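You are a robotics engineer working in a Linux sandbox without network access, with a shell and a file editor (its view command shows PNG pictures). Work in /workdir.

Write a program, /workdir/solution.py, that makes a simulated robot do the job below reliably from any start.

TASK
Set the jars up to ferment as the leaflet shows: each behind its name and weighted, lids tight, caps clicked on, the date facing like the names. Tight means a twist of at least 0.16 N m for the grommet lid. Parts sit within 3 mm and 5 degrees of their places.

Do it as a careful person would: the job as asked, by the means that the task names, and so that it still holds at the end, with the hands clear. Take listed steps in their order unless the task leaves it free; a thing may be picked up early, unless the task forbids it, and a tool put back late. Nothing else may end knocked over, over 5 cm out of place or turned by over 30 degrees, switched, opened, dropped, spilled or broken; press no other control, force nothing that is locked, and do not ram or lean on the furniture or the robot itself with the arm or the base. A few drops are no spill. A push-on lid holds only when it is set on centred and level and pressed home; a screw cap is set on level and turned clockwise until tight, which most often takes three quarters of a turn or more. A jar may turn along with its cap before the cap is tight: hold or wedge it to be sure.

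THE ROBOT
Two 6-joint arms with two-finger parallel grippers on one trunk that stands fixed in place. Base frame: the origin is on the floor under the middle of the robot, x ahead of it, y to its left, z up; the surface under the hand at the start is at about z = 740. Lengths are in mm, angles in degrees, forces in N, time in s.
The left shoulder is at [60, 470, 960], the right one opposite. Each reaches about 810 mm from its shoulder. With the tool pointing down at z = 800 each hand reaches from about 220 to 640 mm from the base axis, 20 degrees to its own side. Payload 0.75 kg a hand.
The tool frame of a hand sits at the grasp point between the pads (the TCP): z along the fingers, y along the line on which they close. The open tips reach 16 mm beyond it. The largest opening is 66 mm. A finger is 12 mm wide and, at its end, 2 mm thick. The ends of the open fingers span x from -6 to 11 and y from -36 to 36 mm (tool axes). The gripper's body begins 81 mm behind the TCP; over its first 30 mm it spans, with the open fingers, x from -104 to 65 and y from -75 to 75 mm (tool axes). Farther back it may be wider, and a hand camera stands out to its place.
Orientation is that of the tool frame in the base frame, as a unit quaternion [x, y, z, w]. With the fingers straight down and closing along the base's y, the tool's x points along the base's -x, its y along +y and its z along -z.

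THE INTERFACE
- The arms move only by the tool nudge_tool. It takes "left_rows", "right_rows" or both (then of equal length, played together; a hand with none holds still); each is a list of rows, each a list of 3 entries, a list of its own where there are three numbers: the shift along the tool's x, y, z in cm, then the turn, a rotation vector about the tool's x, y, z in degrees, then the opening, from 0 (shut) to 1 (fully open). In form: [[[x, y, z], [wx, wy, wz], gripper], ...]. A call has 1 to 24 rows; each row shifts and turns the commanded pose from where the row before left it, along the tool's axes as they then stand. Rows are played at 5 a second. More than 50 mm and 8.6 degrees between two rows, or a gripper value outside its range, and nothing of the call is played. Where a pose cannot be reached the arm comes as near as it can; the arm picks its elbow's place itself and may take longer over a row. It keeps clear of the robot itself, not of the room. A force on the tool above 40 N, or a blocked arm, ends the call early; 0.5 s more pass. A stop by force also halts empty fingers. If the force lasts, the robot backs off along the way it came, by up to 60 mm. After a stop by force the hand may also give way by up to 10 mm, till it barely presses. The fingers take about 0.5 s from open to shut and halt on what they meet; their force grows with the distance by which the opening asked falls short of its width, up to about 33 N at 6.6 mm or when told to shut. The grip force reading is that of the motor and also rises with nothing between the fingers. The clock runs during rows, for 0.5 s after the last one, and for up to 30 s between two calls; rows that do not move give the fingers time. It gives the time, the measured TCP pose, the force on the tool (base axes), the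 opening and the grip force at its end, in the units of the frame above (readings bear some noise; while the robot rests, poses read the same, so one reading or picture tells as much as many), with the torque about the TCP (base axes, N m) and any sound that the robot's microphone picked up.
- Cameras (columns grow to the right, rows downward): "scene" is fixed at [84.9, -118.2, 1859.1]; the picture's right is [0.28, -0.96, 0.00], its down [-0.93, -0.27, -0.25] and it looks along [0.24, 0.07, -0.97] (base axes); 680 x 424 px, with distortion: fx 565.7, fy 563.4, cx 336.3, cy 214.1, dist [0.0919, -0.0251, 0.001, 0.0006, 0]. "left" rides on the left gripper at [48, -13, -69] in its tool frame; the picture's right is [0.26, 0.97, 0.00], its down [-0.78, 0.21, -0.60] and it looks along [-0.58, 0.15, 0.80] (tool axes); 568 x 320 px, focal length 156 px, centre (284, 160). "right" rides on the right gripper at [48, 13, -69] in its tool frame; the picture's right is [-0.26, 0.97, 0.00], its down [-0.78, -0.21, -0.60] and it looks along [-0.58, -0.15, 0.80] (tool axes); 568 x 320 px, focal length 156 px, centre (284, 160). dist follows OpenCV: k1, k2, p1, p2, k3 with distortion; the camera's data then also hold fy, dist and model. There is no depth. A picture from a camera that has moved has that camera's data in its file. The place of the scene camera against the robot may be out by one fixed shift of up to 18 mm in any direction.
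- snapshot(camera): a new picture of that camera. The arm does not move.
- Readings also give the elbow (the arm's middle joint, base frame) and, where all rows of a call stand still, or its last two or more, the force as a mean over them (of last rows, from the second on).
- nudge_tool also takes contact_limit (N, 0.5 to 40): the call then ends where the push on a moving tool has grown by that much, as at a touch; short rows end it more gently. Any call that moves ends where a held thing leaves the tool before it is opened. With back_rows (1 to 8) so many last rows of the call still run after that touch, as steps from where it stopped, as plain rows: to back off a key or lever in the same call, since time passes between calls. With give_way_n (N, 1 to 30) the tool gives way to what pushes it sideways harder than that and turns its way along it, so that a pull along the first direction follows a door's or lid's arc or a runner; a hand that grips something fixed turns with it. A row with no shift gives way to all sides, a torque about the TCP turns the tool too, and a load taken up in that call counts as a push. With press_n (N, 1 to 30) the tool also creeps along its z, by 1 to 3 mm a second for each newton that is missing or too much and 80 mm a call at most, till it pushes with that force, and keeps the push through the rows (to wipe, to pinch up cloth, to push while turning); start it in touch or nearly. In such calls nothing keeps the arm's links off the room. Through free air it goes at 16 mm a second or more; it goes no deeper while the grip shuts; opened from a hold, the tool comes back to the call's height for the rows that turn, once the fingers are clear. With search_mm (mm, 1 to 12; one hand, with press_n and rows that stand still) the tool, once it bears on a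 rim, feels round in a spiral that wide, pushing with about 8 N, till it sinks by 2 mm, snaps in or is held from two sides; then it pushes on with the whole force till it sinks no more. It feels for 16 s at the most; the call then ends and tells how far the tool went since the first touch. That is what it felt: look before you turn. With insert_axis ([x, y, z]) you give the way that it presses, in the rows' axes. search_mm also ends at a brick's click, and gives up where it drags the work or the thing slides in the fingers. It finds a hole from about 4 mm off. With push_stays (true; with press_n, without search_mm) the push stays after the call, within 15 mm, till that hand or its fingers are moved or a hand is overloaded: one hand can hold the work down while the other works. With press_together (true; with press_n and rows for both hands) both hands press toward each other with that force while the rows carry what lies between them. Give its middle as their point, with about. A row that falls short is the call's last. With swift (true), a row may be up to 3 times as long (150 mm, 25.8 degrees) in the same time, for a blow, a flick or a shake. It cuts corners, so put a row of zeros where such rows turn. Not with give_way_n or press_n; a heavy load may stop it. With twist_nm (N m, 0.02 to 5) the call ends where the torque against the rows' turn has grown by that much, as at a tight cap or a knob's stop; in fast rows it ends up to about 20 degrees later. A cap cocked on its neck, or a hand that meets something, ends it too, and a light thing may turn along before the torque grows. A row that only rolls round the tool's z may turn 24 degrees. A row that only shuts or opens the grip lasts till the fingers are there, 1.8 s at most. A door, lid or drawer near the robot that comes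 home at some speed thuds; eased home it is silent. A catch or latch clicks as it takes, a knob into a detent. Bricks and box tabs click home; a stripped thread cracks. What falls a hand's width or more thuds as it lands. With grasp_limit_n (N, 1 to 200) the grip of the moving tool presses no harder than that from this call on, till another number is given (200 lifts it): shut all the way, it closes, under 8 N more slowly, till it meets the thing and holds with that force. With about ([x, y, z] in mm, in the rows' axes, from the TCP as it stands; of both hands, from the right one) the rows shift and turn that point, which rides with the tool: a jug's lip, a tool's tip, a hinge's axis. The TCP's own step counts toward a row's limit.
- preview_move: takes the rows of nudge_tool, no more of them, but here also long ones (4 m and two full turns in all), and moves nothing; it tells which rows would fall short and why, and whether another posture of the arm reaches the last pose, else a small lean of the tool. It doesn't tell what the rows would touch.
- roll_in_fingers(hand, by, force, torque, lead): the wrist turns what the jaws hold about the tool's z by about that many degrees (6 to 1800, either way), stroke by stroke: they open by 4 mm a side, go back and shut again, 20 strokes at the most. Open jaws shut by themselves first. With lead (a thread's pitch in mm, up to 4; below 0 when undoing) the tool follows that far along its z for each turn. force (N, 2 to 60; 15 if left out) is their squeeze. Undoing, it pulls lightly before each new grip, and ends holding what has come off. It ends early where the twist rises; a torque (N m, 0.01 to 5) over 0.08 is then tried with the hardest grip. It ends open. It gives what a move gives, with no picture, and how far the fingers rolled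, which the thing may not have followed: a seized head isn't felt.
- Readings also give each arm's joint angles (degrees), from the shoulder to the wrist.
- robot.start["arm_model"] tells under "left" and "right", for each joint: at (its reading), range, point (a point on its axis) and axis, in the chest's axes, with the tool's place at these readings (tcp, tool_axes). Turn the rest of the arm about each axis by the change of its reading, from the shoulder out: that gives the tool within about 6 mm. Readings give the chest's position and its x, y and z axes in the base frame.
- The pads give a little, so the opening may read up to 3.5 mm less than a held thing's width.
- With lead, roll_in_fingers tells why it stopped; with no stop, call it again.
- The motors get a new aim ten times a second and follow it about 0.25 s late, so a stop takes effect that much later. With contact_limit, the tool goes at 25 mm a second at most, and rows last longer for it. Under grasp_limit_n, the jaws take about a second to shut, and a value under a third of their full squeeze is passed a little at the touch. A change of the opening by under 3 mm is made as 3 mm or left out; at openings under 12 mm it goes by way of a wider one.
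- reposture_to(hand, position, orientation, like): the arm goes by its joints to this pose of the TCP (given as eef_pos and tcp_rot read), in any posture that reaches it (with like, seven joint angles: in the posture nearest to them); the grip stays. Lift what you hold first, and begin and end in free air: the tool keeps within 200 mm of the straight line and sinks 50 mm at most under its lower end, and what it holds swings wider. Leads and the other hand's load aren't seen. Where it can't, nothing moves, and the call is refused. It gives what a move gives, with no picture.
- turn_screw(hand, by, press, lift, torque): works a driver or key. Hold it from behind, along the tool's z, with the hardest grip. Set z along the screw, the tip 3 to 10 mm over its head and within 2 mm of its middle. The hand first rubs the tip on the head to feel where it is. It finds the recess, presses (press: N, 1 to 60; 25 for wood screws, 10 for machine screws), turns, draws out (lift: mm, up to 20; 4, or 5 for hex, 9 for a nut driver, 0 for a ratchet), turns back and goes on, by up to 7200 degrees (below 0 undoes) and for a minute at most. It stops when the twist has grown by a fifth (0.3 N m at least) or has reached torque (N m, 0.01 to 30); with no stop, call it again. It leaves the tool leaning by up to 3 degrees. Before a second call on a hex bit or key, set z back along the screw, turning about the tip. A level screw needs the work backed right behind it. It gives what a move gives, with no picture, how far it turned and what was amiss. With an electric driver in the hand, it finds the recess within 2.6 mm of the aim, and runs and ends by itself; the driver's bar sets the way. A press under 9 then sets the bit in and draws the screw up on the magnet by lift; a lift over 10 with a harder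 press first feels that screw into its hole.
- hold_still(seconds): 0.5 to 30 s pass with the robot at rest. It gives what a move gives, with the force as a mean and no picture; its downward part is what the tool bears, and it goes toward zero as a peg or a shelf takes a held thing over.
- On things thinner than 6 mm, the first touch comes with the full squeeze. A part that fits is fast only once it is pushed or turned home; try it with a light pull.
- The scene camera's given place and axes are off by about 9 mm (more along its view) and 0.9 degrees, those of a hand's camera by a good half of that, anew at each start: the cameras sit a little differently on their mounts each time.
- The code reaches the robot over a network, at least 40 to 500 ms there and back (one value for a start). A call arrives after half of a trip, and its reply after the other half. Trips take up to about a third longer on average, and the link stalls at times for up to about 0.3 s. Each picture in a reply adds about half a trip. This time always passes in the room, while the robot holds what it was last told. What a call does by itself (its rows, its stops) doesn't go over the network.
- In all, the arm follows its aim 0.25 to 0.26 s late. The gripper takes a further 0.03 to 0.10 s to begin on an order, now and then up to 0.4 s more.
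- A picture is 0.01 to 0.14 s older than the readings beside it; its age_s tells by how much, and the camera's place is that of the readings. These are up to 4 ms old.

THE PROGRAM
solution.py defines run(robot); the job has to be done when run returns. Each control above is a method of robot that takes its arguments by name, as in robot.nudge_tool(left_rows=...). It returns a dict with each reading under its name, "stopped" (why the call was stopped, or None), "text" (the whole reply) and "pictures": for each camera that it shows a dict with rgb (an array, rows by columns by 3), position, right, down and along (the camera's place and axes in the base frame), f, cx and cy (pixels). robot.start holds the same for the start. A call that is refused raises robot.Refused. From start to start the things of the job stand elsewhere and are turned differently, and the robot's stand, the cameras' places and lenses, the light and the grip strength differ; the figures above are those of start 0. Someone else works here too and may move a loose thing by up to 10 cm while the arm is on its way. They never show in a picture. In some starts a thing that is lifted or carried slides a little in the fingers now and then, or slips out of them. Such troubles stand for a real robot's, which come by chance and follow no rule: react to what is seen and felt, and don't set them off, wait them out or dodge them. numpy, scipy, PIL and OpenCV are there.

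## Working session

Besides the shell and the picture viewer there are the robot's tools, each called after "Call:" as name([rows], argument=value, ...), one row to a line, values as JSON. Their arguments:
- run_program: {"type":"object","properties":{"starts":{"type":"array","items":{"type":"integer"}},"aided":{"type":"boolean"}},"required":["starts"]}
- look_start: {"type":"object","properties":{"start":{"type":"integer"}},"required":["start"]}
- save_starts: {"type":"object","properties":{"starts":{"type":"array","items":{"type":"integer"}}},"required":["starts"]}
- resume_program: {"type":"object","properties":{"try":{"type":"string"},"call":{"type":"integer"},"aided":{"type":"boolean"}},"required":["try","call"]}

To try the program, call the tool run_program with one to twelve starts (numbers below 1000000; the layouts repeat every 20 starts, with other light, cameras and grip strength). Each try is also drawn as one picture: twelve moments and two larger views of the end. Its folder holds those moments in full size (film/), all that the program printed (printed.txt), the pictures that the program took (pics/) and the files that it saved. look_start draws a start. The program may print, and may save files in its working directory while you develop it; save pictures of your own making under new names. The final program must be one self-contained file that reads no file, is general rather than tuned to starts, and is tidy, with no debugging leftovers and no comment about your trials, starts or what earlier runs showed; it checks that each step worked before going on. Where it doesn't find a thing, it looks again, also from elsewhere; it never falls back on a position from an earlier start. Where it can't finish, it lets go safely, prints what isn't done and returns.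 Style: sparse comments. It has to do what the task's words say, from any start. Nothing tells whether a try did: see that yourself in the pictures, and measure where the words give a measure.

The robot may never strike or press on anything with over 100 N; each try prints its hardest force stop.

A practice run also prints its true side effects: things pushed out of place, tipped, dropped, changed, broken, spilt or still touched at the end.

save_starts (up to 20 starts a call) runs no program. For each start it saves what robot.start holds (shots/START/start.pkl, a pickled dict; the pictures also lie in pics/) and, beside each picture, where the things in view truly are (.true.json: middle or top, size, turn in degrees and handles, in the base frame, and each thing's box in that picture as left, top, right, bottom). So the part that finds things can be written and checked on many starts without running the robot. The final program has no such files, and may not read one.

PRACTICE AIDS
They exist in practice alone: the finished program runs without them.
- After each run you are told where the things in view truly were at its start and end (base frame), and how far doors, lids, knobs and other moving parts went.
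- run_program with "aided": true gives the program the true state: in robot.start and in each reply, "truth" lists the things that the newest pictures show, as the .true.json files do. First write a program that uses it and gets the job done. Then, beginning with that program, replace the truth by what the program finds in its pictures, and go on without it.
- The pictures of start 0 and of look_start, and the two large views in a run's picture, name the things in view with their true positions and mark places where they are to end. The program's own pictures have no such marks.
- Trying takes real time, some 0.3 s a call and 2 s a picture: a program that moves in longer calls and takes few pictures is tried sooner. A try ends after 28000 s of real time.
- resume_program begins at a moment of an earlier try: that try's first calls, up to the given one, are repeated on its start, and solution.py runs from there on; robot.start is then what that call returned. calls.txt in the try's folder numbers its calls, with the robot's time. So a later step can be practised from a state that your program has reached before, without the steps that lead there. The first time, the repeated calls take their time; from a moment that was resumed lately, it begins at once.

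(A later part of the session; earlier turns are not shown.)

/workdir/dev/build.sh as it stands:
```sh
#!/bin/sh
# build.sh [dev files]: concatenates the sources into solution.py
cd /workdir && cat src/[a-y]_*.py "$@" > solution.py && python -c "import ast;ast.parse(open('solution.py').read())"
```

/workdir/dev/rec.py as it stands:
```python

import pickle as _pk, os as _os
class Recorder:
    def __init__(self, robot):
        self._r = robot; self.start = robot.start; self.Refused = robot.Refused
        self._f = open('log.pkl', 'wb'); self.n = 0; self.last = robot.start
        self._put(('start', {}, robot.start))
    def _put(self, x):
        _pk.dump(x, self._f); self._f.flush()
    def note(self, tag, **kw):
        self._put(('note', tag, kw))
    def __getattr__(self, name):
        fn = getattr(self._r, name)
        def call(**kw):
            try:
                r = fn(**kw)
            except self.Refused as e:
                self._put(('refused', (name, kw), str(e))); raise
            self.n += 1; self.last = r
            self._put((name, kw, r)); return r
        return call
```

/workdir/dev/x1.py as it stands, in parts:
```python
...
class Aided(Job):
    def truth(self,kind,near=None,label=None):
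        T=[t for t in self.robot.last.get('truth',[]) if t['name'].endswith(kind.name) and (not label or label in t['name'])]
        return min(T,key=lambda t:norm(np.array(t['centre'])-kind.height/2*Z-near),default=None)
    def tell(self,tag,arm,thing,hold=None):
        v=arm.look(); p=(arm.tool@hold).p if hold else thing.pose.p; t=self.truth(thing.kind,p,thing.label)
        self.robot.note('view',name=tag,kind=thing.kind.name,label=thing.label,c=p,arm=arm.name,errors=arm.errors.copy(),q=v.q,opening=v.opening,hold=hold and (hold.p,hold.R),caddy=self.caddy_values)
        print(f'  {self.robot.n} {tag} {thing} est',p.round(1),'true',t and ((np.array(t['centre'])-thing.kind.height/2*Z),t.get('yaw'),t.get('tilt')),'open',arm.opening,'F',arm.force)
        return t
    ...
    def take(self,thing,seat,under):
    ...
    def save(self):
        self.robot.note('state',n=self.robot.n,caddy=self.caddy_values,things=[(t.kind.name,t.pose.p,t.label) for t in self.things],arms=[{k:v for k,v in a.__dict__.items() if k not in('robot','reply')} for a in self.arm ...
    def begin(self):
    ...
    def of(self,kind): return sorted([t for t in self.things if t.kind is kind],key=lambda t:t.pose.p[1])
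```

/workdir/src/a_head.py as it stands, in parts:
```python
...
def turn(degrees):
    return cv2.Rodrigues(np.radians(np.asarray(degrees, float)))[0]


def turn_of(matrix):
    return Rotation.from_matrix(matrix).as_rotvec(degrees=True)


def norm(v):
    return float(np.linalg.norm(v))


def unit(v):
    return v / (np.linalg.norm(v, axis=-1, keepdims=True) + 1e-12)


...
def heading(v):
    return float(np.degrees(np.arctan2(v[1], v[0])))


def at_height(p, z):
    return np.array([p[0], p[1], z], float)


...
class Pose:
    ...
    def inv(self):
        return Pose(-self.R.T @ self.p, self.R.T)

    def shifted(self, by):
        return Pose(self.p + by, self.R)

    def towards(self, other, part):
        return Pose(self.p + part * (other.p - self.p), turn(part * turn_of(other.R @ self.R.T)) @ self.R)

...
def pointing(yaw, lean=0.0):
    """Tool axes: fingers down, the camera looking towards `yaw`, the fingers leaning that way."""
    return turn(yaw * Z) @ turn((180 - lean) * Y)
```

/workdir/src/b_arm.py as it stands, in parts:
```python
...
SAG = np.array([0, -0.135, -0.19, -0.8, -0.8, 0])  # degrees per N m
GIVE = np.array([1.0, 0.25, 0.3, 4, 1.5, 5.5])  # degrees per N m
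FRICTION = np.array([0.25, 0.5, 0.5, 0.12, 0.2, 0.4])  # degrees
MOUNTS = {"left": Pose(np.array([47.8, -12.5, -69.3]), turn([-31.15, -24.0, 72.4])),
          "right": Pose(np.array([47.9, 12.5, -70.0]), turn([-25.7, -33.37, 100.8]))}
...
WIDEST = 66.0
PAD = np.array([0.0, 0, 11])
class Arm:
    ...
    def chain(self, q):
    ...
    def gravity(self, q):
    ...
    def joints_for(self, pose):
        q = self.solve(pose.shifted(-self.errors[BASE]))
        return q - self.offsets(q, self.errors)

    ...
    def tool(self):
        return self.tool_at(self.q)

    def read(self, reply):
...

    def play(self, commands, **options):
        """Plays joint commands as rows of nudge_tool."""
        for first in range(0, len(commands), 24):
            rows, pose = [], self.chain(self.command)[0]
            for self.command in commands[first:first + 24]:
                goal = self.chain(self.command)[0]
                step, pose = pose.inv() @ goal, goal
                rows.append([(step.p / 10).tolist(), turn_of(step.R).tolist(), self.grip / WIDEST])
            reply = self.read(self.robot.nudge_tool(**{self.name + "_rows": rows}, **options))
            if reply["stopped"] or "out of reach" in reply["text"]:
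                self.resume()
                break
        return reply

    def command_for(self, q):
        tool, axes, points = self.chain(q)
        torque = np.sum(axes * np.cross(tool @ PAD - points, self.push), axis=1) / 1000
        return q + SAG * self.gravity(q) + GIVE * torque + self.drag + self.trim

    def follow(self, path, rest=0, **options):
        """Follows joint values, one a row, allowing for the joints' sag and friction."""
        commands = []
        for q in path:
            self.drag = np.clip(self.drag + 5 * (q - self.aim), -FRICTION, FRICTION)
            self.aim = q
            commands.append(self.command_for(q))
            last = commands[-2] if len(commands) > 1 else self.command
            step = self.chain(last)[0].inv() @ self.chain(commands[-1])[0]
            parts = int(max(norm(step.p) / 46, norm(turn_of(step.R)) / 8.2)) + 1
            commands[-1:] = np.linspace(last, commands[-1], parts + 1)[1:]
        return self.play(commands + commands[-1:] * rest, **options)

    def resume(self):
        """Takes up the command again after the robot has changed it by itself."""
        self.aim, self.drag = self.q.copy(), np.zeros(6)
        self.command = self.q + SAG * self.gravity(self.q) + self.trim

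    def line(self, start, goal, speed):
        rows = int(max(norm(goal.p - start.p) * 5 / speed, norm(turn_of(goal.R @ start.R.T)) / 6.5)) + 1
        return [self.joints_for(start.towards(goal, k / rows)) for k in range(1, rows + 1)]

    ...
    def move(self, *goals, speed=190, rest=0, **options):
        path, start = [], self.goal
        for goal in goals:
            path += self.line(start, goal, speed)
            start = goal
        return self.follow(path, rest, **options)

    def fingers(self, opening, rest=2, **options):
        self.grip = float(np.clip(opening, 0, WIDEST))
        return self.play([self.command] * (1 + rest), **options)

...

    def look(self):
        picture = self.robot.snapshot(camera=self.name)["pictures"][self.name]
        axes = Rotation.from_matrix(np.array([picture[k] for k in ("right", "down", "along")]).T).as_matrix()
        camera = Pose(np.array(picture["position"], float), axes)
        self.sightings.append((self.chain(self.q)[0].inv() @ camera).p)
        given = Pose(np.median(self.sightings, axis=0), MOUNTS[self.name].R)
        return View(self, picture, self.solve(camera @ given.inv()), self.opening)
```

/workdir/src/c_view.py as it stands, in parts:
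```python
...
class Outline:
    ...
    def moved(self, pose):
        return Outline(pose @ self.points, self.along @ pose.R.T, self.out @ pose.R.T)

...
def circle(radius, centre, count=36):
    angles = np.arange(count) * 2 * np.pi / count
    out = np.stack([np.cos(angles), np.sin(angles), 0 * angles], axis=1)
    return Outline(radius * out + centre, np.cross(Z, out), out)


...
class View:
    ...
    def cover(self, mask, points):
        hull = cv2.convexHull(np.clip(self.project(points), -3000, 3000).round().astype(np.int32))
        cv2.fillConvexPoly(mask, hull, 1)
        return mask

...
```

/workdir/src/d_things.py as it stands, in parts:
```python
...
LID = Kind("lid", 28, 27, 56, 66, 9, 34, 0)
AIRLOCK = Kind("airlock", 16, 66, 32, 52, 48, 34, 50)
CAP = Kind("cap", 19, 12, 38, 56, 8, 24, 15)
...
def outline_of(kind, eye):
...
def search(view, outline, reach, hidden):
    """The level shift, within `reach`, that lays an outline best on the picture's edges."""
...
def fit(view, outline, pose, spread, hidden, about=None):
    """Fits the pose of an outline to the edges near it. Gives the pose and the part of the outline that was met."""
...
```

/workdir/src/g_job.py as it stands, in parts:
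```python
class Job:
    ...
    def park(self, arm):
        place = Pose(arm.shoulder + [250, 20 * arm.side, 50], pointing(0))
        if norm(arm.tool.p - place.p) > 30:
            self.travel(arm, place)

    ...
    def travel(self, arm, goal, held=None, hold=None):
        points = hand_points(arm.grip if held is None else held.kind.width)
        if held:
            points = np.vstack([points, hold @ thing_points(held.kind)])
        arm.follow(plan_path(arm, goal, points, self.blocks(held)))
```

View /workdir/view/t.png

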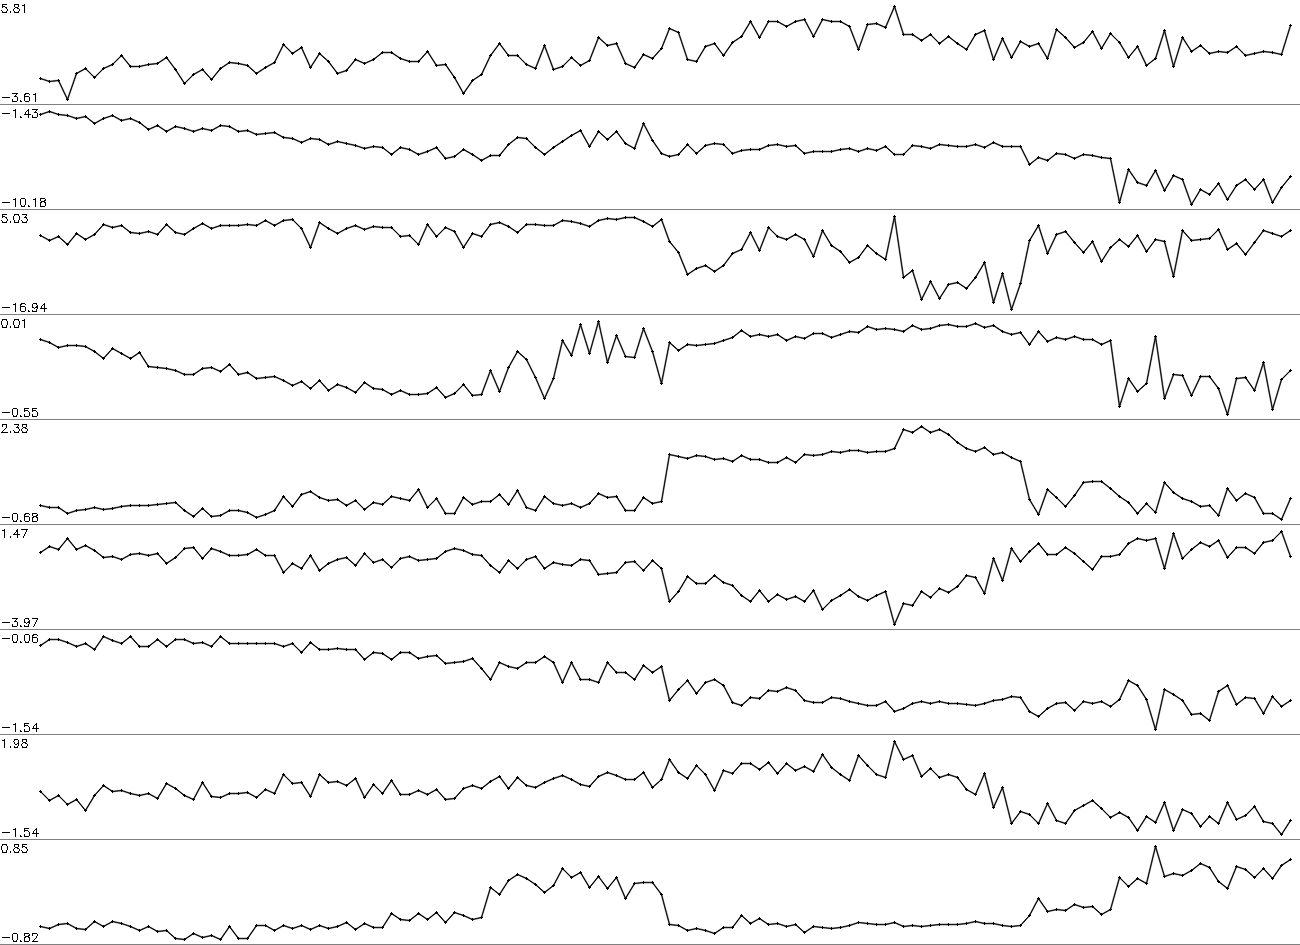

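```bash
cd /workdir; cat > dev/x2.py <<'E'
def run(robot):
    np.set_printoptions(precision=2,suppress=True,linewidth=200)
    robot=Recorder(robot); job=Job(robot); arm=job.right; job.park(job.left)
    p=np.array([320,-60,930.]); g=Pose(p,pointing(heading(p-arm.shoulder))); arm.move(g,rest=2); q=arm.joints_for(g); F=turn(heading(g.p-arm.shoulder)*Z)
    def row(x=0,y=0,z=0): return [[x/10,y/10,z/10],[0,0,0],1]
    pk=[row(z=-15),row(z=10),row(z=5)]
    for name,rows,kw in (('tiny',[row(z=.001)],{}),('1mm',[row(z=-1),row(z=1)],{}),('peck',pk,{}),('rest',pk+[row()]*5,{}),('swift',pk,dict(swift=True)),('limit',pk,dict(contact_limit=35)),
            ('diag',[row(10,10,-15),row(),row(-7,-7,10),row(-3,-3,5)],{}),('diagrest',[row(10,10,-15),row(),row(-7,-7,10),row(-3,-3,5)]+[row()]*5,{}),('zero',[row()],{})):
        P=[];Q=[]
        for k in range(14): arm.read(robot.nudge_tool(right_rows=rows,**kw)); P.append((arm.tool.p-g.p)@F); Q.append(arm.q-q)
        P=np.array(P); Q=np.array(Q); robot.note('rep',name=name,P=P,Q=Q); print(name,P[1:].mean(0),P[1:].std(0),'q',Q[1:].std(0))
E
dev/build.sh dev/rec.py dev/x2.py
```

```text
(no output)
```

Call:
run_program(starts=[0], aided=true)

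```text
start 0: the program ran to its end; ended at 189 s after 128 calls; force stops 0; side effects: none; picture: runs/016_start0/film.png
truly, at the start (base frame, mm): chili jar middle [435.0, 335.0, 804.0], turned -90.0 degrees; glass weight middle [290.0, 420.0, 765.0], turned -90.0 degrees; airlock middle [455.0, -170.0, 791.0], turned -90.0 degrees; mustard green jar middle [435.0, 245.0, 804.0], turned -90.0 degrees; glass weight middle [290.0, 340.0, 765.0], turned -90.0 degrees; airlock middle [455.0, -240.0, 791.0], turned -90.0 degrees; carrot jar middle [435.0, 425.0, 804.0], turned -90.0 degrees; glass weight middle [290.0, 260.0, 765.0], turned -90.0 degrees; airlock middle [455.0, -310.0, 791.0], turned -90.0 degrees; date slate middle [350.0, -205.0, 789.0], turned -90.0 degrees; grommet lid middle [432.0, 149.0, 767.0], turned -7.0 degrees; dust cap middle [255.0, -170.0, 760.0], turned -90.0 degrees; grommet lid middle [431.0, 39.0, 767.0], turned 125.0 degrees; dust cap middle [255.0, -245.0, 760.0], turned -90.0 degrees; grommet lid middle [454.0, -97.0, 767.0], turned -113.0 degrees; dust cap middle [252.0, -350.0, 760.0], turned 67.0 degrees
truly, at the end (base frame, mm): chili jar middle [435.0, 335.0, 804.0], turned -90.0 degrees; glass weight middle [290.0, 420.0, 765.0], turned -90.0 degrees; airlock middle [455.0, -170.0, 791.0], turned -90.0 degrees; mustard green jar middle [435.0, 245.0, 804.0], turned -90.0 degrees; glass weight middle [290.0, 340.0, 765.0], turned -90.0 degrees; airlock middle [455.0, -240.0, 791.0], turned -90.0 degrees; carrot jar middle [435.0, 425.0, 804.0], turned -90.0 degrees; glass weight middle [290.0, 260.0, 765.0], turned -90.0 degrees; airlock middle [455.0, -310.0, 791.0], turned -90.0 degrees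; date slate middle [350.0, -205.0, 789.0], turned -90.0 degrees; grommet lid middle [432.0, 149.0, 767.0], turned -7.0 degrees; dust cap middle [255.0, -170.0, 760.0], turned -90.0 degrees; grommet lid middle [431.0, 39.0, 767.0], turned 125.0 degrees; dust cap middle [255.0, -245.0, 760.0], turned -90.0 degrees; grommet lid middle [454.0, -97.0, 767.0], turned -113.0 degrees; jar caddy middle [308.0, 50.0, 772.0], turned -90.0 degrees
tiny [-1.68 -1.34  0.99] [0.22 0.24 0.4 ] q [0.03 0.05 0.06 0.03 0.07 0.07]
1mm [-2.12 -1.77 -0.69] [0.27 0.21 0.46] q [0.03 0.09 0.06 0.03 0.08 0.07]
peck [ 0.03 -2.29  1.53] [0.52 0.13 0.7 ] q [0.02 0.04 0.14 0.02 0.1  0.06]
rest [-0.56 -2.72 -1.1 ] [0.75 0.15 1.06] q [0.02 0.05 0.23 0.03 0.14 0.06]
swift [-0.83 -2.95 -1.18] [0.79 0.09 1.33] q [0.02 0.03 0.25 0.04 0.15 0.05]
limit [-0.61 -2.72 -0.62] [0.73 0.11 1.18] q [0.02 0.05 0.24 0.04 0.13 0.03]
diag [-5.58 -1.13 -2.26] [0.77 0.74 0.77] q [0.09 0.16 0.26 0.   0.15 0.09]
diagrest [-4.83 -0.73 -2.34] [0.66 0.83 0.59] q [0.11 0.13 0.22 0.04 0.13 0.11]
zero [-4.57 -0.28 -2.16] [0.45 0.2  0.14] q [0.01 0.05 0.11 0.04 0.05 0.01]
```

```bash
cd /workdir
cat dev/plan1.py; cd dev; timeout 550 python plan1.py 2>&1 | cut -c1-330 | head -24
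```

```text
from env import *
import pickle,time
KINDS={'jar':JAR,'weight':WEIGHT,'lid':LID,'airlock':AIRLOCK,'cap':CAP,'slate':SLATE}
def things_of(T):
    out=[]
    for t in T:
        k=KINDS.get(t['name'].split()[-1])
        if k: out.append(Thing(k,Pose(at_height(t['centre'],t['centre'][2]-k.height/2)),t['name'].split()[-2] if k is JAR else ''))
    return out
if __name__=='__main__':
  for st,(dx,dy) in {0:(0,0),1:(50,-150),4:(100,-100),5:(0,-50),7:(0,-100),9:(100,-200),13:(100,0),15:(100,-150),16:(0,-150),-1:(0,-200),-2:(50,-50)}.items():
    start=pickle.load(open('../shots/0/start.pkl','rb')); job=Job(Fake(start)); job.caddy=caddy_pose([300+dx,50+dy,0]); D=np.array([dx,dy,0.])
    mk=lambda k,x,y,z=754:Thing(k,Pose(np.array([x,y,z])+D))
    job.things=[mk(SLATE,350,-205)]+[mk(JAR,435,y) for y in(425,245,335)]+[mk(WEIGHT,290,y) for y in (260,340,420)]+[mk(LID,445,y) for y in(-50,50,150)]+[mk(AIRLOCK,455,y,758) for y in(-170,-240,-310)]+[mk(CAP,255,y) for y in(-170,-245,-320)]
    P=job.caddy@POCKETS; seats=[(job.caddy@SLOT-25*Z,35)]+[(at_height(P[k],765),35) for k in(2,1,0)]+[(at_height(P[k],841),34) for k in(2,1,0)]+[(at_height(P[k],852),22) for k in(2,1,0)]+[(at_height(P[k],860),28) for k in(0,1,2)]+[(at_height(P[k],917),18) for k in(0,1,2)]
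    txt='';t0=time.time()
    for th,(p,rise) in zip(job.things,seats):
        seat=Pose(p); txt+=' | '+th.kind.name[0]
        for n in range(3):
            under=[t for t in job.things if norm((t.pose.p-p)[:2])<5]
            try: leg=plan_route(job.arms,th,seat,job.blocks(th),job.blocks(th,*under),job.spots())
            except Trouble as e: txt+=' FAIL'; th.pose=seat; break
            txt+=f' {leg.arm.name[0]}{leg.lean}'; th.pose=leg.place
            if leg.place is seat: break
            txt+=f'({leg.place.p[0]:.0f},{leg.place.p[1]:.0f})'
    print(st,round(time.time()-t0,1),txt)
0 2.0  | s r0 | j l0 | j l0 | j l0 | w l0 | w l0 | w l0 | l r0 | l l0 | l l0 | a r30 | a r5 | a r0 | c r10(438,20) l0 | c r5 | c r0
1 4.6  | s r0 | j l0(272,74) r0 | j l15 | j l0 | w l10(272,86) r5 | w l0(272,86) r5 | w l0 | l r0 | l r0 | l r15(488,-70) r0 | a r0 | a r5 | a r5 | c r0 | c r0 | c r0
4 2.3  | s r0 | j l0(322,112) r15 | j l10 | j l0 | w l15(322,16) r15 | w l15 | w l0 | l r0 | l r15(538,-152) r0 | l l15(532,124) l0 | a r15 | a r0 | a r5 | c r15 | c r0 | c r0
5 1.6  | s r0 | j l10 | j l0 | j l0 | w l10 | w l0 | w l0 | l r0 | l r10(456,-54) r0 | l l0 | a r15 | a r0 | a r0 | c r15 | c r0 | c r0
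7 2.2  | s r0 | j l0(396,4) r0 | j l0 | j l0 | w l5(408,-8) r0 | w l0 | w l0 | l r0 | l r0 | l l0 | a r5 | a r0 | a r5 | c r5 | c r0 | c r0
9 4.1  | s r0 | j l0(322,48) r0 | j l15(322,48) r0 | j l10 | w r15 | w l0(340,48) r0 | w l15 | l r0 | l r0 | l r15(562,-168) r0 | a r5 | a r5 | a r5 | c r0 | c r0 | c r0
13 4.6  | s r10 | j l10 | j l0 | j l0 | w l15 | w l0 | w l0 | l r20(424,-280) r0 | l l20(568,248) l0 | l l0 | a r40 | a r15 | a r0 | c r25(322,80) l20(388,272) l0 | c r15 | c r0
15 4.2  | s r0 | j l0(322,74) r5 | j l5(322,74) r5 | j l0 | w l0(322,74) r10 | w l0(322,74) r10 | w l0 | l r0 | l r10(550,-154) r0 | l l30(526,110) l0 | a r5 | a r5 | a r5 | c r5 | c r0 | c r0
16 4.0  | s r0 | j l0(234,86) r0 | j l10 | j l0 | w r10 | w l10 | w l0 | l r0 | l r0 | l l10(432,14) l0 | a r0 | a r5 | a r5 | c r0 | c r0 | c r0
-1 1.6  | s r0 | j l0(222,84) r0 | j r15 | j l0 | w r0 | w l0(264,84) r0 | w l0 | l r0 | l r0 | l r0 | a r0 | a r5 | a r5 | c r0 | c r0 | c r0
-2 6.4  | s r0 | j l15 | j l0 | j l0 | w l10(272,54) r10 | w l0 | w l0 | l r0 | l l15(476,198) l0 | l l0 | a r20 | a r0 | a r0 | c r15(272,126) l10 | c r0 | c r0
```

View /workdir/runs/011_start0/film.png

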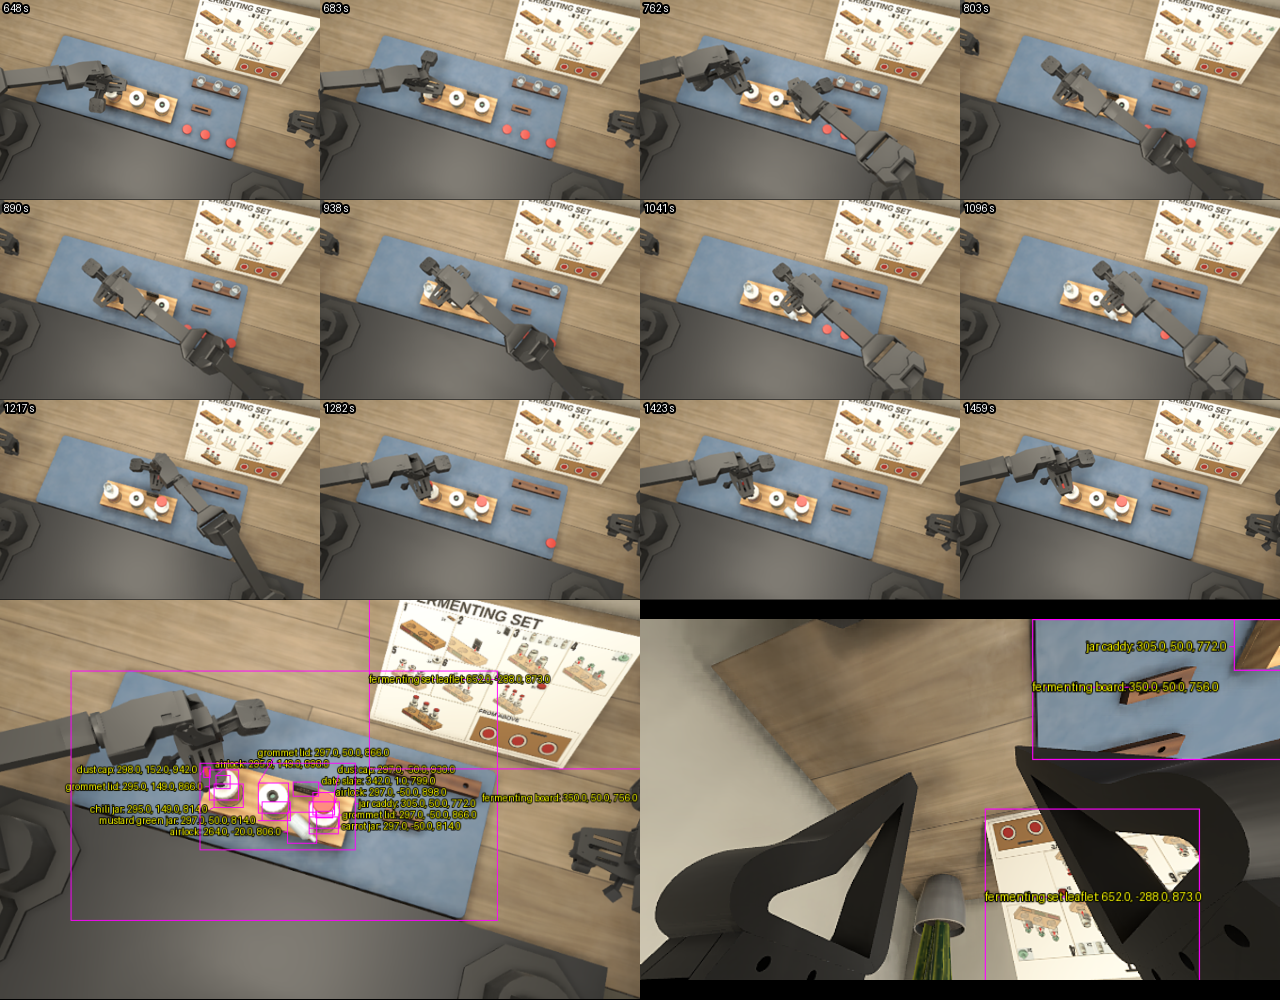

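```bash
cd /workdir; python - <<'E'
s=open('src/b_arm.py').read()
a=s.index('    def play(self'); b=s.index('    def line(self')
s=s[:a]+'''    def play(self, commands, **options):
        """Plays joint commands as rows of nudge_tool."""
        path = [self.command]
        for command in commands:
            step = self.chain(path[-1])[0].inv() @ self.chain(command)[0]
            parts = int(max(norm(step.p) / 42, norm(turn_of(step.R)) / 7.8)) + 1
            path += list(np.linspace(path[-1], command, parts + 1)[1:])
        for first in range(1, len(path), 24):
            rows, pose = [], self.chain(self.command)[0]
            for self.command in path[first:first + 24]:
                goal = self.chain(self.command)[0]
                step, pose = pose.inv() @ goal, goal
                rows.append([(step.p / 10).tolist(), turn_of(step.R).tolist(), self.grip / WIDEST])
            reply = self.read(self.robot.nudge_tool(**{self.name + "_rows": rows}, **options))
            if reply["stopped"] or "out of reach" in reply["text"]:
                self.relax()
                self.command = self.q.copy() if reply["stopped"] else self.command_for(self.q)
                return False
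        return True

    def command_for(self, q):
        tool, axes, points = self.chain(q)
        torque = np.sum(axes * np.cross(tool @ PAD - points, self.push), axis=1) / 1000
        return q + SAG * self.gravity(q) + GIVE * torque + self.drag + self.trim

    def commands_for(self, path):
        """Commands that make the joints follow a path in spite of their sag and friction."""
        commands = []
        for q in path:
            self.drag = np.clip(self.drag + 5 * (q - self.aim), -FRICTION, FRICTION)
            self.aim = q
            commands.append(self.command_for(q))
        return commands

    def follow(self, path, rest=0, **options):
        return self.play(self.commands_for(path + path[-1:] * rest), **options)

    def relax(self):
        """From the next command on, aims at where the arm is."""
        self.aim, self.drag = self.q.copy(), np.zeros(6)

'''+s[b:]
a=s.index('    def fingers(self'); b=s.index('    def look(self')
s=s[:a]+'''    def press(self, force, rest=1):
        """Brings the push of the fingers to `force`, where they are aimed."""
        commands = []
        for self.push in np.linspace(self.push, force, int(norm(force - self.push) / 2.5) + 2)[1:]:
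            commands.append(self.command_for(self.aim))
        return self.play(commands + commands[-1:] * rest)

    def fingers(self, opening, rest=2, **options):
        self.grip = float(np.clip(opening, 0, WIDEST))
        return self.play([self.command] * (1 + rest), **options)

    def settle(self, goal, within, point=PAD, tries=4):
        """Comes down on `goal` again and again, till `point` of the tool is over its place."""
        q = self.joints_for(goal)
        for k in range(tries):
            self.follow([q - RUN_UP * part for part in (1, 1, 0.65, 0.3, 0)])
            miss = self.tool @ point - goal @ point
            self.trim += np.clip((0.85 if k == 0 else 0.5) * (q - self.q), -2, 2)
            if norm(miss[:2]) < within and abs(miss[2]) < 2.5 * within and norm(turn_of(self.tool.R @ goal.R.T)) < 1.5:
                break
        self.drag[[0, 3, 5]] = 0
        return miss

'''+s[b:]
s=s.replace('''MOUNTS = {''','''RUN_UP = np.array([0.35, 0.9, 0.7, 0.3, -0.8, 0.5])  # degrees, enough to set every joint sliding
MOUNTS = {''')
open('src/b_arm.py','w').write(s)
E
cat > dev/x3.py <<'E'
def run(robot):
    np.set_printoptions(precision=1,suppress=True,linewidth=200)
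    job=Aided(Recorder(robot)); job.begin(); robot=job.robot; job.left.read(robot.start); job.left.relax(); job.left.command=job.left.command_for(job.left.q); job.park(job.left)
    L=job.of(LID); rng=np.random.default_rng(0)
    for l,p in zip(L,((298,-50),(296,51),(297,151))): l.pose=Pose(np.array([*p,852.]))
    def sight(arm,target,th=None,hold=None):
        v=arm.look(); hid=v.hidden.copy()
        if th: v.cover(hid,(v.tool@hold)@np.vstack([circle(th.kind.radius+2,z*Z).points for z in(23 if th.kind is AIRLOCK else 0,th.kind.height)]))
        o=outline_of(target.kind,target.pose.inv()@v.camera.p); p=target.pose.shifted(search(v,o.moved(target.pose),5,hid)); f,q=fit(v,o,p,np.array([3,3,0,0,0,0]),hid)
        t=job.truth(target.kind,f.p); print('  sight',target,f.p,round(q,2),'true',t['centre']); target.pose=f
        robot.note('view',name='target',kind=target.kind.name,label='',c=f.p,arm=arm.name,errors=arm.errors.copy(),q=v.q,opening=v.opening,hold=(hold.p,hold.R),caddy=job.caddy_values)
    def trial(th,seat,top,target,n,slant,offset):
        under=[t for t in job.things if norm((t.pose.p-seat.p)[:2])<8]
        leg,hold=job.take(th,seat,under); arm=leg.arm
        if leg.place is not seat:
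            s=Pose(leg.place.p,turn(leg.put_yaw*Z))@hold.inv(); job.travel(arm,s.shifted(20*Z),th,hold); arm.settle(s.shifted(20*Z),2); arm.move(s.shifted(-2*Z),speed=30,rest=1); th.pose=Pose(at_height(arm.tool@hold.p,754)); arm.fingers(56); arm.move(s.shifted(30*Z))
            leg,hold=job.take(th,seat,under); arm=leg.arm
        s=Pose(seat.p,turn(leg.put_yaw*Z))@hold.inv()
        job.travel(arm,s.shifted((top+24)*Z+(0 if th.kind is AIRLOCK else 45*s.R[:,1])),th,hold); arm.settle(arm.goal,3,tries=2); sight(arm,target,th,hold); seat=Pose(at_height(target.pose.p,seat.p[2]),turn(leg.put_yaw*Z))
        out=unit(at_height(seat.p-arm.shoulder,0)); arm.move(seat.shifted((top+20)*Z)@hold.inv())
        def say(tag):
            t=job.truth(th.kind,seat.p); u=job.truth(target.kind,seat.p); e=(arm.tool@hold).p-seat.p-top*Z
            print('   ',tag,'est',np.array([e@out,e@np.cross(Z,out),e[2]]),'true',t['centre'],t['tilt'],'under',u['centre'],u['tilt'],'F',arm.force,arm.reply['stopped'] or '', 'snap' if 'snap' in arm.reply['text'] else '')
        k=0
        while True:
            k+=1; off=turn(rng.uniform(0,360)*Z)[:,0]*rng.uniform(0.5,1.5)*(k<n)
            rim=seat.shifted(top*Z+off); sl=Pose(rim.p+offset*out,turn(slant*np.cross(out,Z))@rim.R)
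            g=sl.shifted(10*Z)@hold.inv(); arm.move(g,speed=60); m=arm.settle(g,0.9,hold.p); print('   off',np.array([off@out,off@np.cross(Z,out)]),'miss',m,'trim',arm.trim)
            arm.move(sl.shifted(-1*Z)@hold.inv(),speed=15); arm.press(-3*Z); say('slant')
            arm.follow([arm.joints_for(sl.shifted(-Z).towards(rim.shifted(-5*Z),f)@hold.inv()) for f in np.linspace(0,1,7)[1:]],rest=2); say('right')
            got=(arm.tool@hold).p[2]<rim.p[2]-3
            if k>=n and got or k>n+5: break
            arm.push=0*Z; arm.move(rim.shifted(10*Z)@hold.inv(),speed=30)
        if not got: arm.push=0*Z; arm.move(arm.tool.shifted(30*Z)); raise SystemExit
        arm.move(seat.shifted(-Z)@hold.inv(),speed=25,rest=1); say('seat')
        if th.kind is CAP:
            for f in (10,14,18,22):
                arm.press(-f*Z); say(f)
                if 'snap' in arm.reply['text']: break
        th.pose=Pose((arm.tool@hold).p); arm.relax(); arm.press(-1.5*Z); say('eased'); arm.fingers(th.kind.gap); arm.push=0*Z; arm.move(arm.tool.shifted(th.kind.lift*Z),speed=60,rest=1); job.tell('left',arm,th)
    A=job.of(AIRLOCK)[::-1]
    try:
        for th,lid in zip(A,L[::-1]): trial(th,Pose(lid.pose.p+13*Z),14.5,lid,5,12,1.5)
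        job.save()
        for th,lock in zip(job.of(CAP)[::-1],A[::-1]): trial(th,Pose(lock.pose.p+59*Z),7,lock,5,9,-1.5)
    except SystemExit: pass
E
sed -i 's/print(f.  {self.robot.n} {tag}/if tag in SHOW: print(f'"'"'  {self.robot.n} {tag}/' dev/x1.py; sed -i '1a SHOW=("left",)' dev/x1.py; grep -n "SHOW" dev/x1.py | cut -c1-150; dev/build.sh dev/rec.py dev/_state.py dev/x1.py dev/x3.py
```

```text
2:SHOW=("left",)
11:        if tag in SHOW: print(f'  {self.robot.n} {tag} {thing} est',p.round(1),'true',t and ((np.array(t['centre'])-thing.kind.height/2*Z),t.get('y
```

Call:
resume_program(try="010_start0", call=480, aided=true)

```text
start 0: the program ran to its end; ended at 926 s after 103 calls; force stops 0; side effects: fs lock0 is still touched; picture: runs/017_start0/film.png
truly, at the start (base frame, mm): chili jar middle [435.0, 335.0, 804.0], turned -90.0 degrees; glass weight middle [290.0, 420.0, 765.0], turned -90.0 degrees; airlock middle [455.0, -170.0, 791.0], turned -90.0 degrees; mustard green jar middle [435.0, 245.0, 804.0], turned -90.0 degrees; glass weight middle [290.0, 340.0, 765.0], turned -90.0 degrees; airlock middle [455.0, -240.0, 791.0], turned -90.0 degrees; carrot jar middle [435.0, 425.0, 804.0], turned -90.0 degrees; glass weight middle [290.0, 260.0, 765.0], turned -90.0 degrees; airlock middle [455.0, -310.0, 791.0], turned -90.0 degrees; date slate middle [350.0, -205.0, 789.0], turned -90.0 degrees; grommet lid middle [432.0, 149.0, 767.0], turned -7.0 degrees; dust cap middle [255.0, -170.0, 760.0], turned -90.0 degrees; grommet lid middle [431.0, 39.0, 767.0], turned 125.0 degrees; dust cap middle [255.0, -245.0, 760.0], turned -90.0 degrees; grommet lid middle [454.0, -97.0, 767.0], turned -113.0 degrees; dust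 cap middle [252.0, -350.0, 760.0], turned 67.0 degrees
truly, at the end (base frame, mm): chili jar middle [296.0, 151.0, 814.0], turned 175.0 degrees; glass weight middle [294.0, 150.0, 851.0], turned 169.0 degrees; airlock middle [299.0, 159.0, 953.0], turned -29.0 degrees; mustard green jar middle [296.0, 50.0, 814.0], turned -147.0 degrees; airlock middle [455.0, -240.0, 791.0], turned -90.0 degrees; carrot jar middle [298.0, -50.0, 814.0], turned -120.0 degrees; airlock middle [455.0, -310.0, 791.0], turned -90.0 degrees; date slate middle [342.0, 1.0, 799.0], turned -90.0 degrees; grommet lid middle [296.0, 151.0, 866.0], turned -88.0 degrees; dust cap middle [255.0, -170.0, 760.0], turned -90.0 degrees; grommet lid middle [296.0, 50.0, 866.0], turned 66.0 degrees; grommet lid middle [298.0, -50.0, 866.0], turned -123.0 degrees; dust cap middle [252.0, -350.0, 760.0], turned 67.0 degrees; jar caddy middle [305.0, 51.0, 772.0], turned -89.0 degrees; fermenting board middle [350.0, 50.0, 756.0], turned -90.0 degrees
6.0, 148.0, 866.0] 1 F [0.3 0.6 4.7]  
    right est [ -4.6  -1.3 -11.8] true [297.0, 147.0, 899.0] 1 under [297.0, 148.0, 867.0] 2 F [-1.9 -4.2  0.1]  
   off [-1.1  0.6] miss [-0.  -1.6 -3.1] trim [ 0.4  0.9  1.  -0.1 -0.3  0. ]
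    slant est [0.4 1.8 0.4] true [293.0, 146.0, 911.0] 13 under [297.0, 151.0, 866.0] 0 F [-0.7 -0.3  9. ]  
    right est [ -4.5   1.2 -10.6] true [295.0, 148.0, 901.0] 1 under [295.0, 149.0, 866.0] 1 F [-2.2 -4.7 -0.6]  
   off [0. 0.] miss [ 0.3 -0.3  1.5] trim [ 0.4  1.   1.2 -0.4 -0.4  0.3]
    slant est [ 1.9 -0.3  0.8] true [295.0, 146.0, 911.0] 14 under [297.0, 151.0, 866.0] 0 F [-1.5 -2.7  8.5]  
    right est [ 2.  -0.   1.4] true [298.0, 153.0, 912.0] 2 under [297.0, 151.0, 866.0] 1 F [-2.6 -5.7  6.6]  
   off [0. 0.] miss [-0.5  0.1  1. ] trim [ 0.4  1.1  1.  -0.2 -0.3  0.1]
    slant est [2.6 0.9 1. ] true [295.0, 148.0, 912.0] 14 under [297.0, 151.0, 866.0] 0 F [ 0.2 -1.5  7.3]  
    right est [1.4 1.  1.3] true [297.0, 153.0, 912.0] 3 under [296.0, 151.0, 866.0] 0 F [-2.  -3.4  5. ]  
   off [0. 0.] miss [ 0.4 -0.5 -0.6] trim [ 0.5  1.   1.4 -0.3 -0.7  0.3]
    slant est [ 2.6 -1.5  1.2] true [297.0, 147.0, 912.0] 15 under [297.0, 151.0, 866.0] 0 F [0.4 0.2 7.9]  
    right est [ 2.2 -1.4  1.2] true [299.0, 153.0, 912.0] 4 under [297.0, 151.0, 866.0] 0 F [-2.6 -5.6  7.3]  
   off [0. 0.] miss [-0.8  0.   0. ] trim [ 0.3  0.9  1.5  0.1 -0.7 -0.1]
    slant est [-0.   2.8  0.8] true [293.0, 147.0, 912.0] 16 under [296.0, 151.0, 866.0] 0 F [-0.4 -3.2  7.8]  
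    right est [0.7 2.6 1.3] true [295.0, 153.0, 912.0] 5 under [297.0, 151.0, 866.0] 0 F [-2.8 -5.4  6.9]  
   off [0. 0.] miss [-0.4  0.4  0.3] trim [ 0.3  0.8  1.8 -0.1 -1.  -0. ]
    slant est [ 2.  -0.6  0.9] true [296.0, 147.0, 912.0] 17 under [297.0, 152.0, 866.0] 1 F [0.2 0.5 8.9]  
    right est [ 1.1 -0.7  1.2] true [298.0, 152.0, 912.0] 6 under [297.0, 152.0, 866.0] 0 F [-2.5 -6.4  7.5]  
   off [0. 0.] miss [-0.1 -1.7  0.1] trim [ 0.3  0.8  1.5  0.3 -0.9 -0.4]
    slant est [2.  0.5 0.7] true [295.0, 147.0, 912.0] 17 under [297.0, 152.0, 866.0] 1 F [0.2 0.  8.5]  
    right est [1.8 0.7 1.2] true [298.0, 154.0, 912.0] 6 under [297.0, 152.0, 866.0] 1 F [-2.3 -6.4  7. ]  
   off [0. 0.] miss [-0.6 -1.3 -2.1] trim [ 0.4  0.8  1.6  0.2 -1.  -0.2]
    slant est [1.8 0.8 0.6] true [295.0, 148.0, 911.0] 17 under [296.0, 151.0, 866.0] 0 F [0.  1.1 8.3]  
    right est [1.5 0.6 1.3] true [297.0, 154.0, 912.0] 6 under [296.0, 152.0, 866.0] 0 F [-2.6 -6.   6.3]
```

```bash
cd /workdir; cut -c1-200 runs/017_start0/printed.txt | head -16
```

```text
airlock right lean 30 to [297. 151. 865.]
  miss [-0.3 -0.4  0.5] open 30.6 33.3
  sight lid [296.9 150.7 852. ] 0.85 true [297.0, 151.0, 866.0]
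   off [-0.7  0.3] miss [-0.5 -0.  -0.7] trim [ 0.4  1.   0.7 -0.3 -0.   0.1]
    slant est [1.6 1.9 1. ] true [294.0, 147.0, 912.0] 13 under [297.0, 151.0, 866.0] 0 F [-1.  -1.8  7.7]  
    right est [1.1 1.7 1.2] true [296.0, 153.0, 912.0] 1 under [297.0, 151.0, 866.0] 0 F [-2.2 -3.7  5. ]  
   off [ 0.3 -0.4] miss [-0.6 -0.  -2.2] trim [ 0.5  1.3  0.5 -0.3 -0.   0.3]
    slant est [ 3.1 -0.9  1.1] true [297.0, 147.0, 912.0] 13 under [297.0, 151.0, 866.0] 0 F [0.4 0.7 8.8]  
    right est [ 2.9 -0.8  1.1] true [299.0, 153.0, 912.0] 1 under [297.0, 151.0, 866.0] 0 F [-1.8 -3.6  5.5]  
   off [-1. -1.] miss [0.  1.2 0. ] trim [ 0.4  0.9  1.2 -0.3 -0.4  0.1]
    slant est [-2.5  0.1 -6.1] true [294.0, 143.0, 905.0] 12 under [296.0, 148.0, 866.0] 1 F [0.3 0.6 4.7]  
    right est [ -4.6  -1.3 -11.8] true [297.0, 147.0, 899.0] 1 under [297.0, 148.0, 867.0] 2 F [-1.9 -4.2  0.1]  
   off [-1.1  0.6] miss [-0.  -1.6 -3.1] trim [ 0.4  0.9  1.  -0.1 -0.3  0. ]
    slant est [0.4 1.8 0.4] true [293.0, 146.0, 911.0] 13 under [297.0, 151.0, 866.0] 0 F [-0.7 -0.3  9. ]  
    right est [ -4.5   1.2 -10.6] true [295.0, 148.0, 901.0] 1 under [295.0, 149.0, 866.0] 1 F [-2.2 -4.7 -0.6]  
   off [0. 0.] miss [ 0.3 -0.3  1.5] trim [ 0.4  1.   1.2 -0.4 -0.4  0.3]
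```

```bash
cd /workdir
python - <<'E'
s=open('src/b_arm.py').read()
a=s.index('    def settle(self'); b=s.index('    def look(self')
s=s[:a]+'''    def settle(self, goal, within, point=PAD, tries=4):
        """Comes down on `goal` again and again, till `point` of the tool is near its place, above all sideways."""
        q, sideways = self.joints_for(goal), unit(np.cross(Z, goal.p - self.shoulder))
        for k in range(tries):
            self.follow([q - RUN_UP * part for part in (1, 1, 0.65, 0.3, 0)])
            miss = self.tool @ point - goal @ point
            self.trim += np.clip(max(0.85 / (1 + 0.7 * k), 0.3) * (q - self.q), -2, 2)
            if abs(miss @ sideways) < within and norm(miss) < within + 2:
                break
        self.drag[[0, 3, 5]] = 0
        return miss

'''+s[b:]
open('src/b_arm.py','w').write(s)
s=open('dev/x3.py').read()
a=s.index('        k=0\n'); b=s.index('        if not got')
s=s[:a]+'''        rim=seat.shifted(top*Z); side=np.cross(Z,out)
        for k in range(n):
            sl=Pose(rim.p+offset*out*(k%2),turn(slant*(k%2)*np.cross(out,Z))@rim.R); txt=''; t0=arm.reply['clock']
            for p in range(14):
                if p%3==0:
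                    g=sl.shifted(9*Z)@hold.inv(); arm.move(g,speed=60); m=arm.settle(g,0.45,hold.p,8); txt+=f' [{m@side:.1f}]'
                arm.move(sl.shifted(6*Z)@hold.inv(),speed=40); arm.move(sl.shifted(-2*Z)@hold.inv(),speed=18); arm.press(-1.5*Z)
                if slant and k%2: e=(arm.tool@hold).p-rim.p; txt+=f' s({e@out:.1f},{e@side:.1f},{e[2]:.1f})'; arm.follow([arm.joints_for(sl.shifted(-2*Z).towards(rim.shifted(-4*Z),f)@hold.inv()) for f in np.linspace(0,1,5)[1:]],rest=1)
                e=(arm.tool@hold).p-rim.p; txt+=f' ({e@out:.1f},{e@side:.1f},{e[2]:.1f}|{arm.force[2]:.0f})'
                got=e[2]<-2
                if got: break
                arm.push=0*Z
            print('  ',k,p+1,round(arm.reply['clock']-t0),txt,'tilt',job.truth(th.kind,seat.p)['tilt'])
            if k<n-1: arm.push=0*Z; arm.move(rim.shifted(10*Z)@hold.inv(),speed=30)
'''+s[b:]
s=s.replace('lid,5,12,1.5','lid,5,0,0').replace('lock,5,9,-1.5','lock,7,9,-1')
open('dev/x3.py','w').write(s)
E
dev/build.sh dev/rec.py dev/_state.py dev/x1.py dev/x3.py
```

```text
(no output)
```

Call:
resume_program(try="010_start0", call=480, aided=true)

```text
start 0: the program ran to its end; ended at 1792 s after 779 calls; force stops 0; side effects: none; picture: runs/018_start0/film.png
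truly, at the start (base frame, mm): chili jar middle [435.0, 335.0, 804.0], turned -90.0 degrees; glass weight middle [290.0, 420.0, 765.0], turned -90.0 degrees; airlock middle [455.0, -170.0, 791.0], turned -90.0 degrees; mustard green jar middle [435.0, 245.0, 804.0], turned -90.0 degrees; glass weight middle [290.0, 340.0, 765.0], turned -90.0 degrees; airlock middle [455.0, -240.0, 791.0], turned -90.0 degrees; carrot jar middle [435.0, 425.0, 804.0], turned -90.0 degrees; glass weight middle [290.0, 260.0, 765.0], turned -90.0 degrees; airlock middle [455.0, -310.0, 791.0], turned -90.0 degrees; date slate middle [350.0, -205.0, 789.0], turned -90.0 degrees; grommet lid middle [432.0, 149.0, 767.0], turned -7.0 degrees; dust cap middle [255.0, -170.0, 760.0], turned -90.0 degrees; grommet lid middle [431.0, 39.0, 767.0], turned 125.0 degrees; dust cap middle [255.0, -245.0, 760.0], turned -90.0 degrees; grommet lid middle [454.0, -97.0, 767.0], turned -113.0 degrees; dust cap middle [252.0, -350.0, 760.0], turned 67.0 degrees
truly, at the end (base frame, mm): chili jar middle [295.0, 151.0, 814.0], turned 177.0 degrees; airlock middle [295.0, 151.0, 898.0], turned -30.0 degrees; mustard green jar middle [297.0, 50.0, 814.0], turned -148.0 degrees; airlock middle [297.0, 50.0, 898.0], turned -58.0 degrees; carrot jar middle [298.0, -50.0, 814.0], turned -120.0 degrees; airlock middle [298.0, -50.0, 898.0], turned -70.0 degrees; date slate middle [342.0, 1.0, 799.0], turned -90.0 degrees; grommet lid middle [295.0, 151.0, 866.0], turned -86.0 degrees; dust cap middle [298.0, -50.0, 930.0], turned -21.0 degrees; grommet lid middle [297.0, 50.0, 866.0], turned 66.0 degrees; dust cap middle [297.0, 50.0, 930.0], turned -121.0 degrees; grommet lid middle [298.0, -50.0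, 866.0], turned -123.0 degrees; dust cap middle [295.0, 151.0, 930.0], turned 52.0 degrees; jar caddy middle [305.0, 51.0, 772.0], turned -89.0 degrees; fermenting board middle [350.0, 50.0, 756.0], turned -90.0 degrees; fermenting set leaflet middle [652.0, -288.0, 873.0], turned -90.0 degrees
) (-2.9,-2.0,-6.7|-2) tilt 6
   6 1 6  [-0.0] (-0.0,-0.3,-3.2|4) tilt 7
    seat est [-0.6 -0.1 -6.5] true [295.0, 49.0, 932.0] 7 under [296.0, 50.0, 899.0] 2 F [1.2 3.6 1. ]  
    10 est [-3.7  0.3 -7.9] true [294.0, 46.0, 931.0] 6 under [295.0, 49.0, 899.0] 5 F [ 1.2  3.8 12.2]  
    14 est [-4.5  0.  -8. ] true [294.0, 45.0, 931.0] 6 under [295.0, 48.0, 899.0] 5 F [ 1.1  5.  15.8]  
    18 est [-4.6 -0.  -8.3] true [294.0, 45.0, 931.0] 6 under [295.0, 48.0, 899.0] 5 F [ 1.2  4.2 18.9]  
    22 est [-6.6  0.2 -9. ] true [293.0, 44.0, 930.0] 6 under [294.0, 46.0, 899.0] 6 F [-0.5 -2.7 20.2]  snap
    eased est [-8.6 -0.1 -8.5] true [292.0, 42.0, 931.0] 7 under [294.0, 45.0, 900.0] 7 F [-0.6 -3.2 -0.1]  
  1080 left cap est [293.2  44.2 923.5] true (array([297.,  50., 924.]), -121.0, 0) open 55.8 F [-0.5 -2.4 -2. ]
cap right lean 15 to [444.  32. 754.]
  miss [ 0.4 -0.4  0.7] open 36.8 33.1
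cap left lean 0 to [295.7 151.7 925.7]
  miss [ 0.5 -0.5 -1. ] open 36.5 33.1
  sight airlock [296.3 151.5 866.7] 0.62 true [296.0, 151.0, 898.0]
   0 4 24  [0.0] (0.6,0.4,-1.7|9) (0.1,-0.4,-1.6|9) (-0.0,-0.4,-1.8|6) [-0.1] (-0.9,-0.3,-4.4|1) tilt 1
   1 5 40  [-0.1] s(-1.3,-0.5,-3.0) (0.7,-1.2,-1.7|3) s(-1.7,-1.7,-2.9) (0.7,-1.4,-1.7|3) s(0.1,-0.9,-1.6) (0.3,-1.6,-1.9|3) [-0.3] s(-1.0,-0.5,-3.9) (-1.2,-1.0,-1.7|2) s(0.5,-2.4,-0.8) (-2.3,-1.7,-6.5|-1) tilt 3
   2 1 12  [-0.4] (-0.7,-0.4,-4.7|1) tilt 3
   3 6 40  [-0.3] s(-0.9,-0.3,-2.9) (0.9,-0.5,-1.2|4) s(-1.2,-1.1,-2.0) (0.8,-0.1,-1.2|3) s(0.5,-1.6,-2.9) (0.3,-0.6,-1.2|2) [-0.1] s(-0.9,-0.3,-2.6) (-0.3,-1.0,-1.1|2) s(-1.6,-2.9,-2.2) (2.1,-1.2,-1.3|2) s(0.9,-1.8,-2.1) (-2.1,-1.3,-5.1|-0) tilt 9
   4 1 7  [0.3] (-0.6,0.1,-4.2|1) tilt 9
   5 5 31  [-0.2] s(-0.2,-0.2,-1.9) (0.8,0.2,-1.6|4) s(-0.5,0.7,-1.1) (0.2,1.4,-1.5|2) s(-0.9,0.4,-1.1) (0.0,1.5,-1.4|3) [0.4] s(-2.5,0.0,-2.6) (-0.1,0.6,-1.2|2) s(0.0,-0.3,-2.0) (-1.8,0.2,-4.9|-1) tilt 3
   6 1 9  [-0.1] (0.5,-1.1,-2.1|7) tilt 2
    seat est [-0.1 -1.6 -8.4] true [295.0, 150.0, 931.0] 2 under [295.0, 150.0, 898.0] 0 F [1.  0.  2.3]  
    10 est [-0.3 -1.4 -9.3] true [295.0, 150.0, 930.0] 2 under [295.0, 151.0, 898.0] 0 F [ 0.8  0.2 13.5]  
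    14 est [ -0.8  -0.8 -10.1] true [295.0, 151.0, 930.0] 1 under [295.0, 151.0, 898.0] 0 F [ 0.6 -0.8 16.2]  snap
    eased est [-1.1 -0.4 -9.9] true [295.0, 151.0, 930.0] 1 under [295.0, 151.0, 899.0] 1 F [-0.3 -0.9  1.4]  
  1259 left cap est [295.2 151.6 922.6] true (array([295., 151., 924.]), 52.0, 0) open 55.5 F [ 0.1  0.4 -2.1]
```

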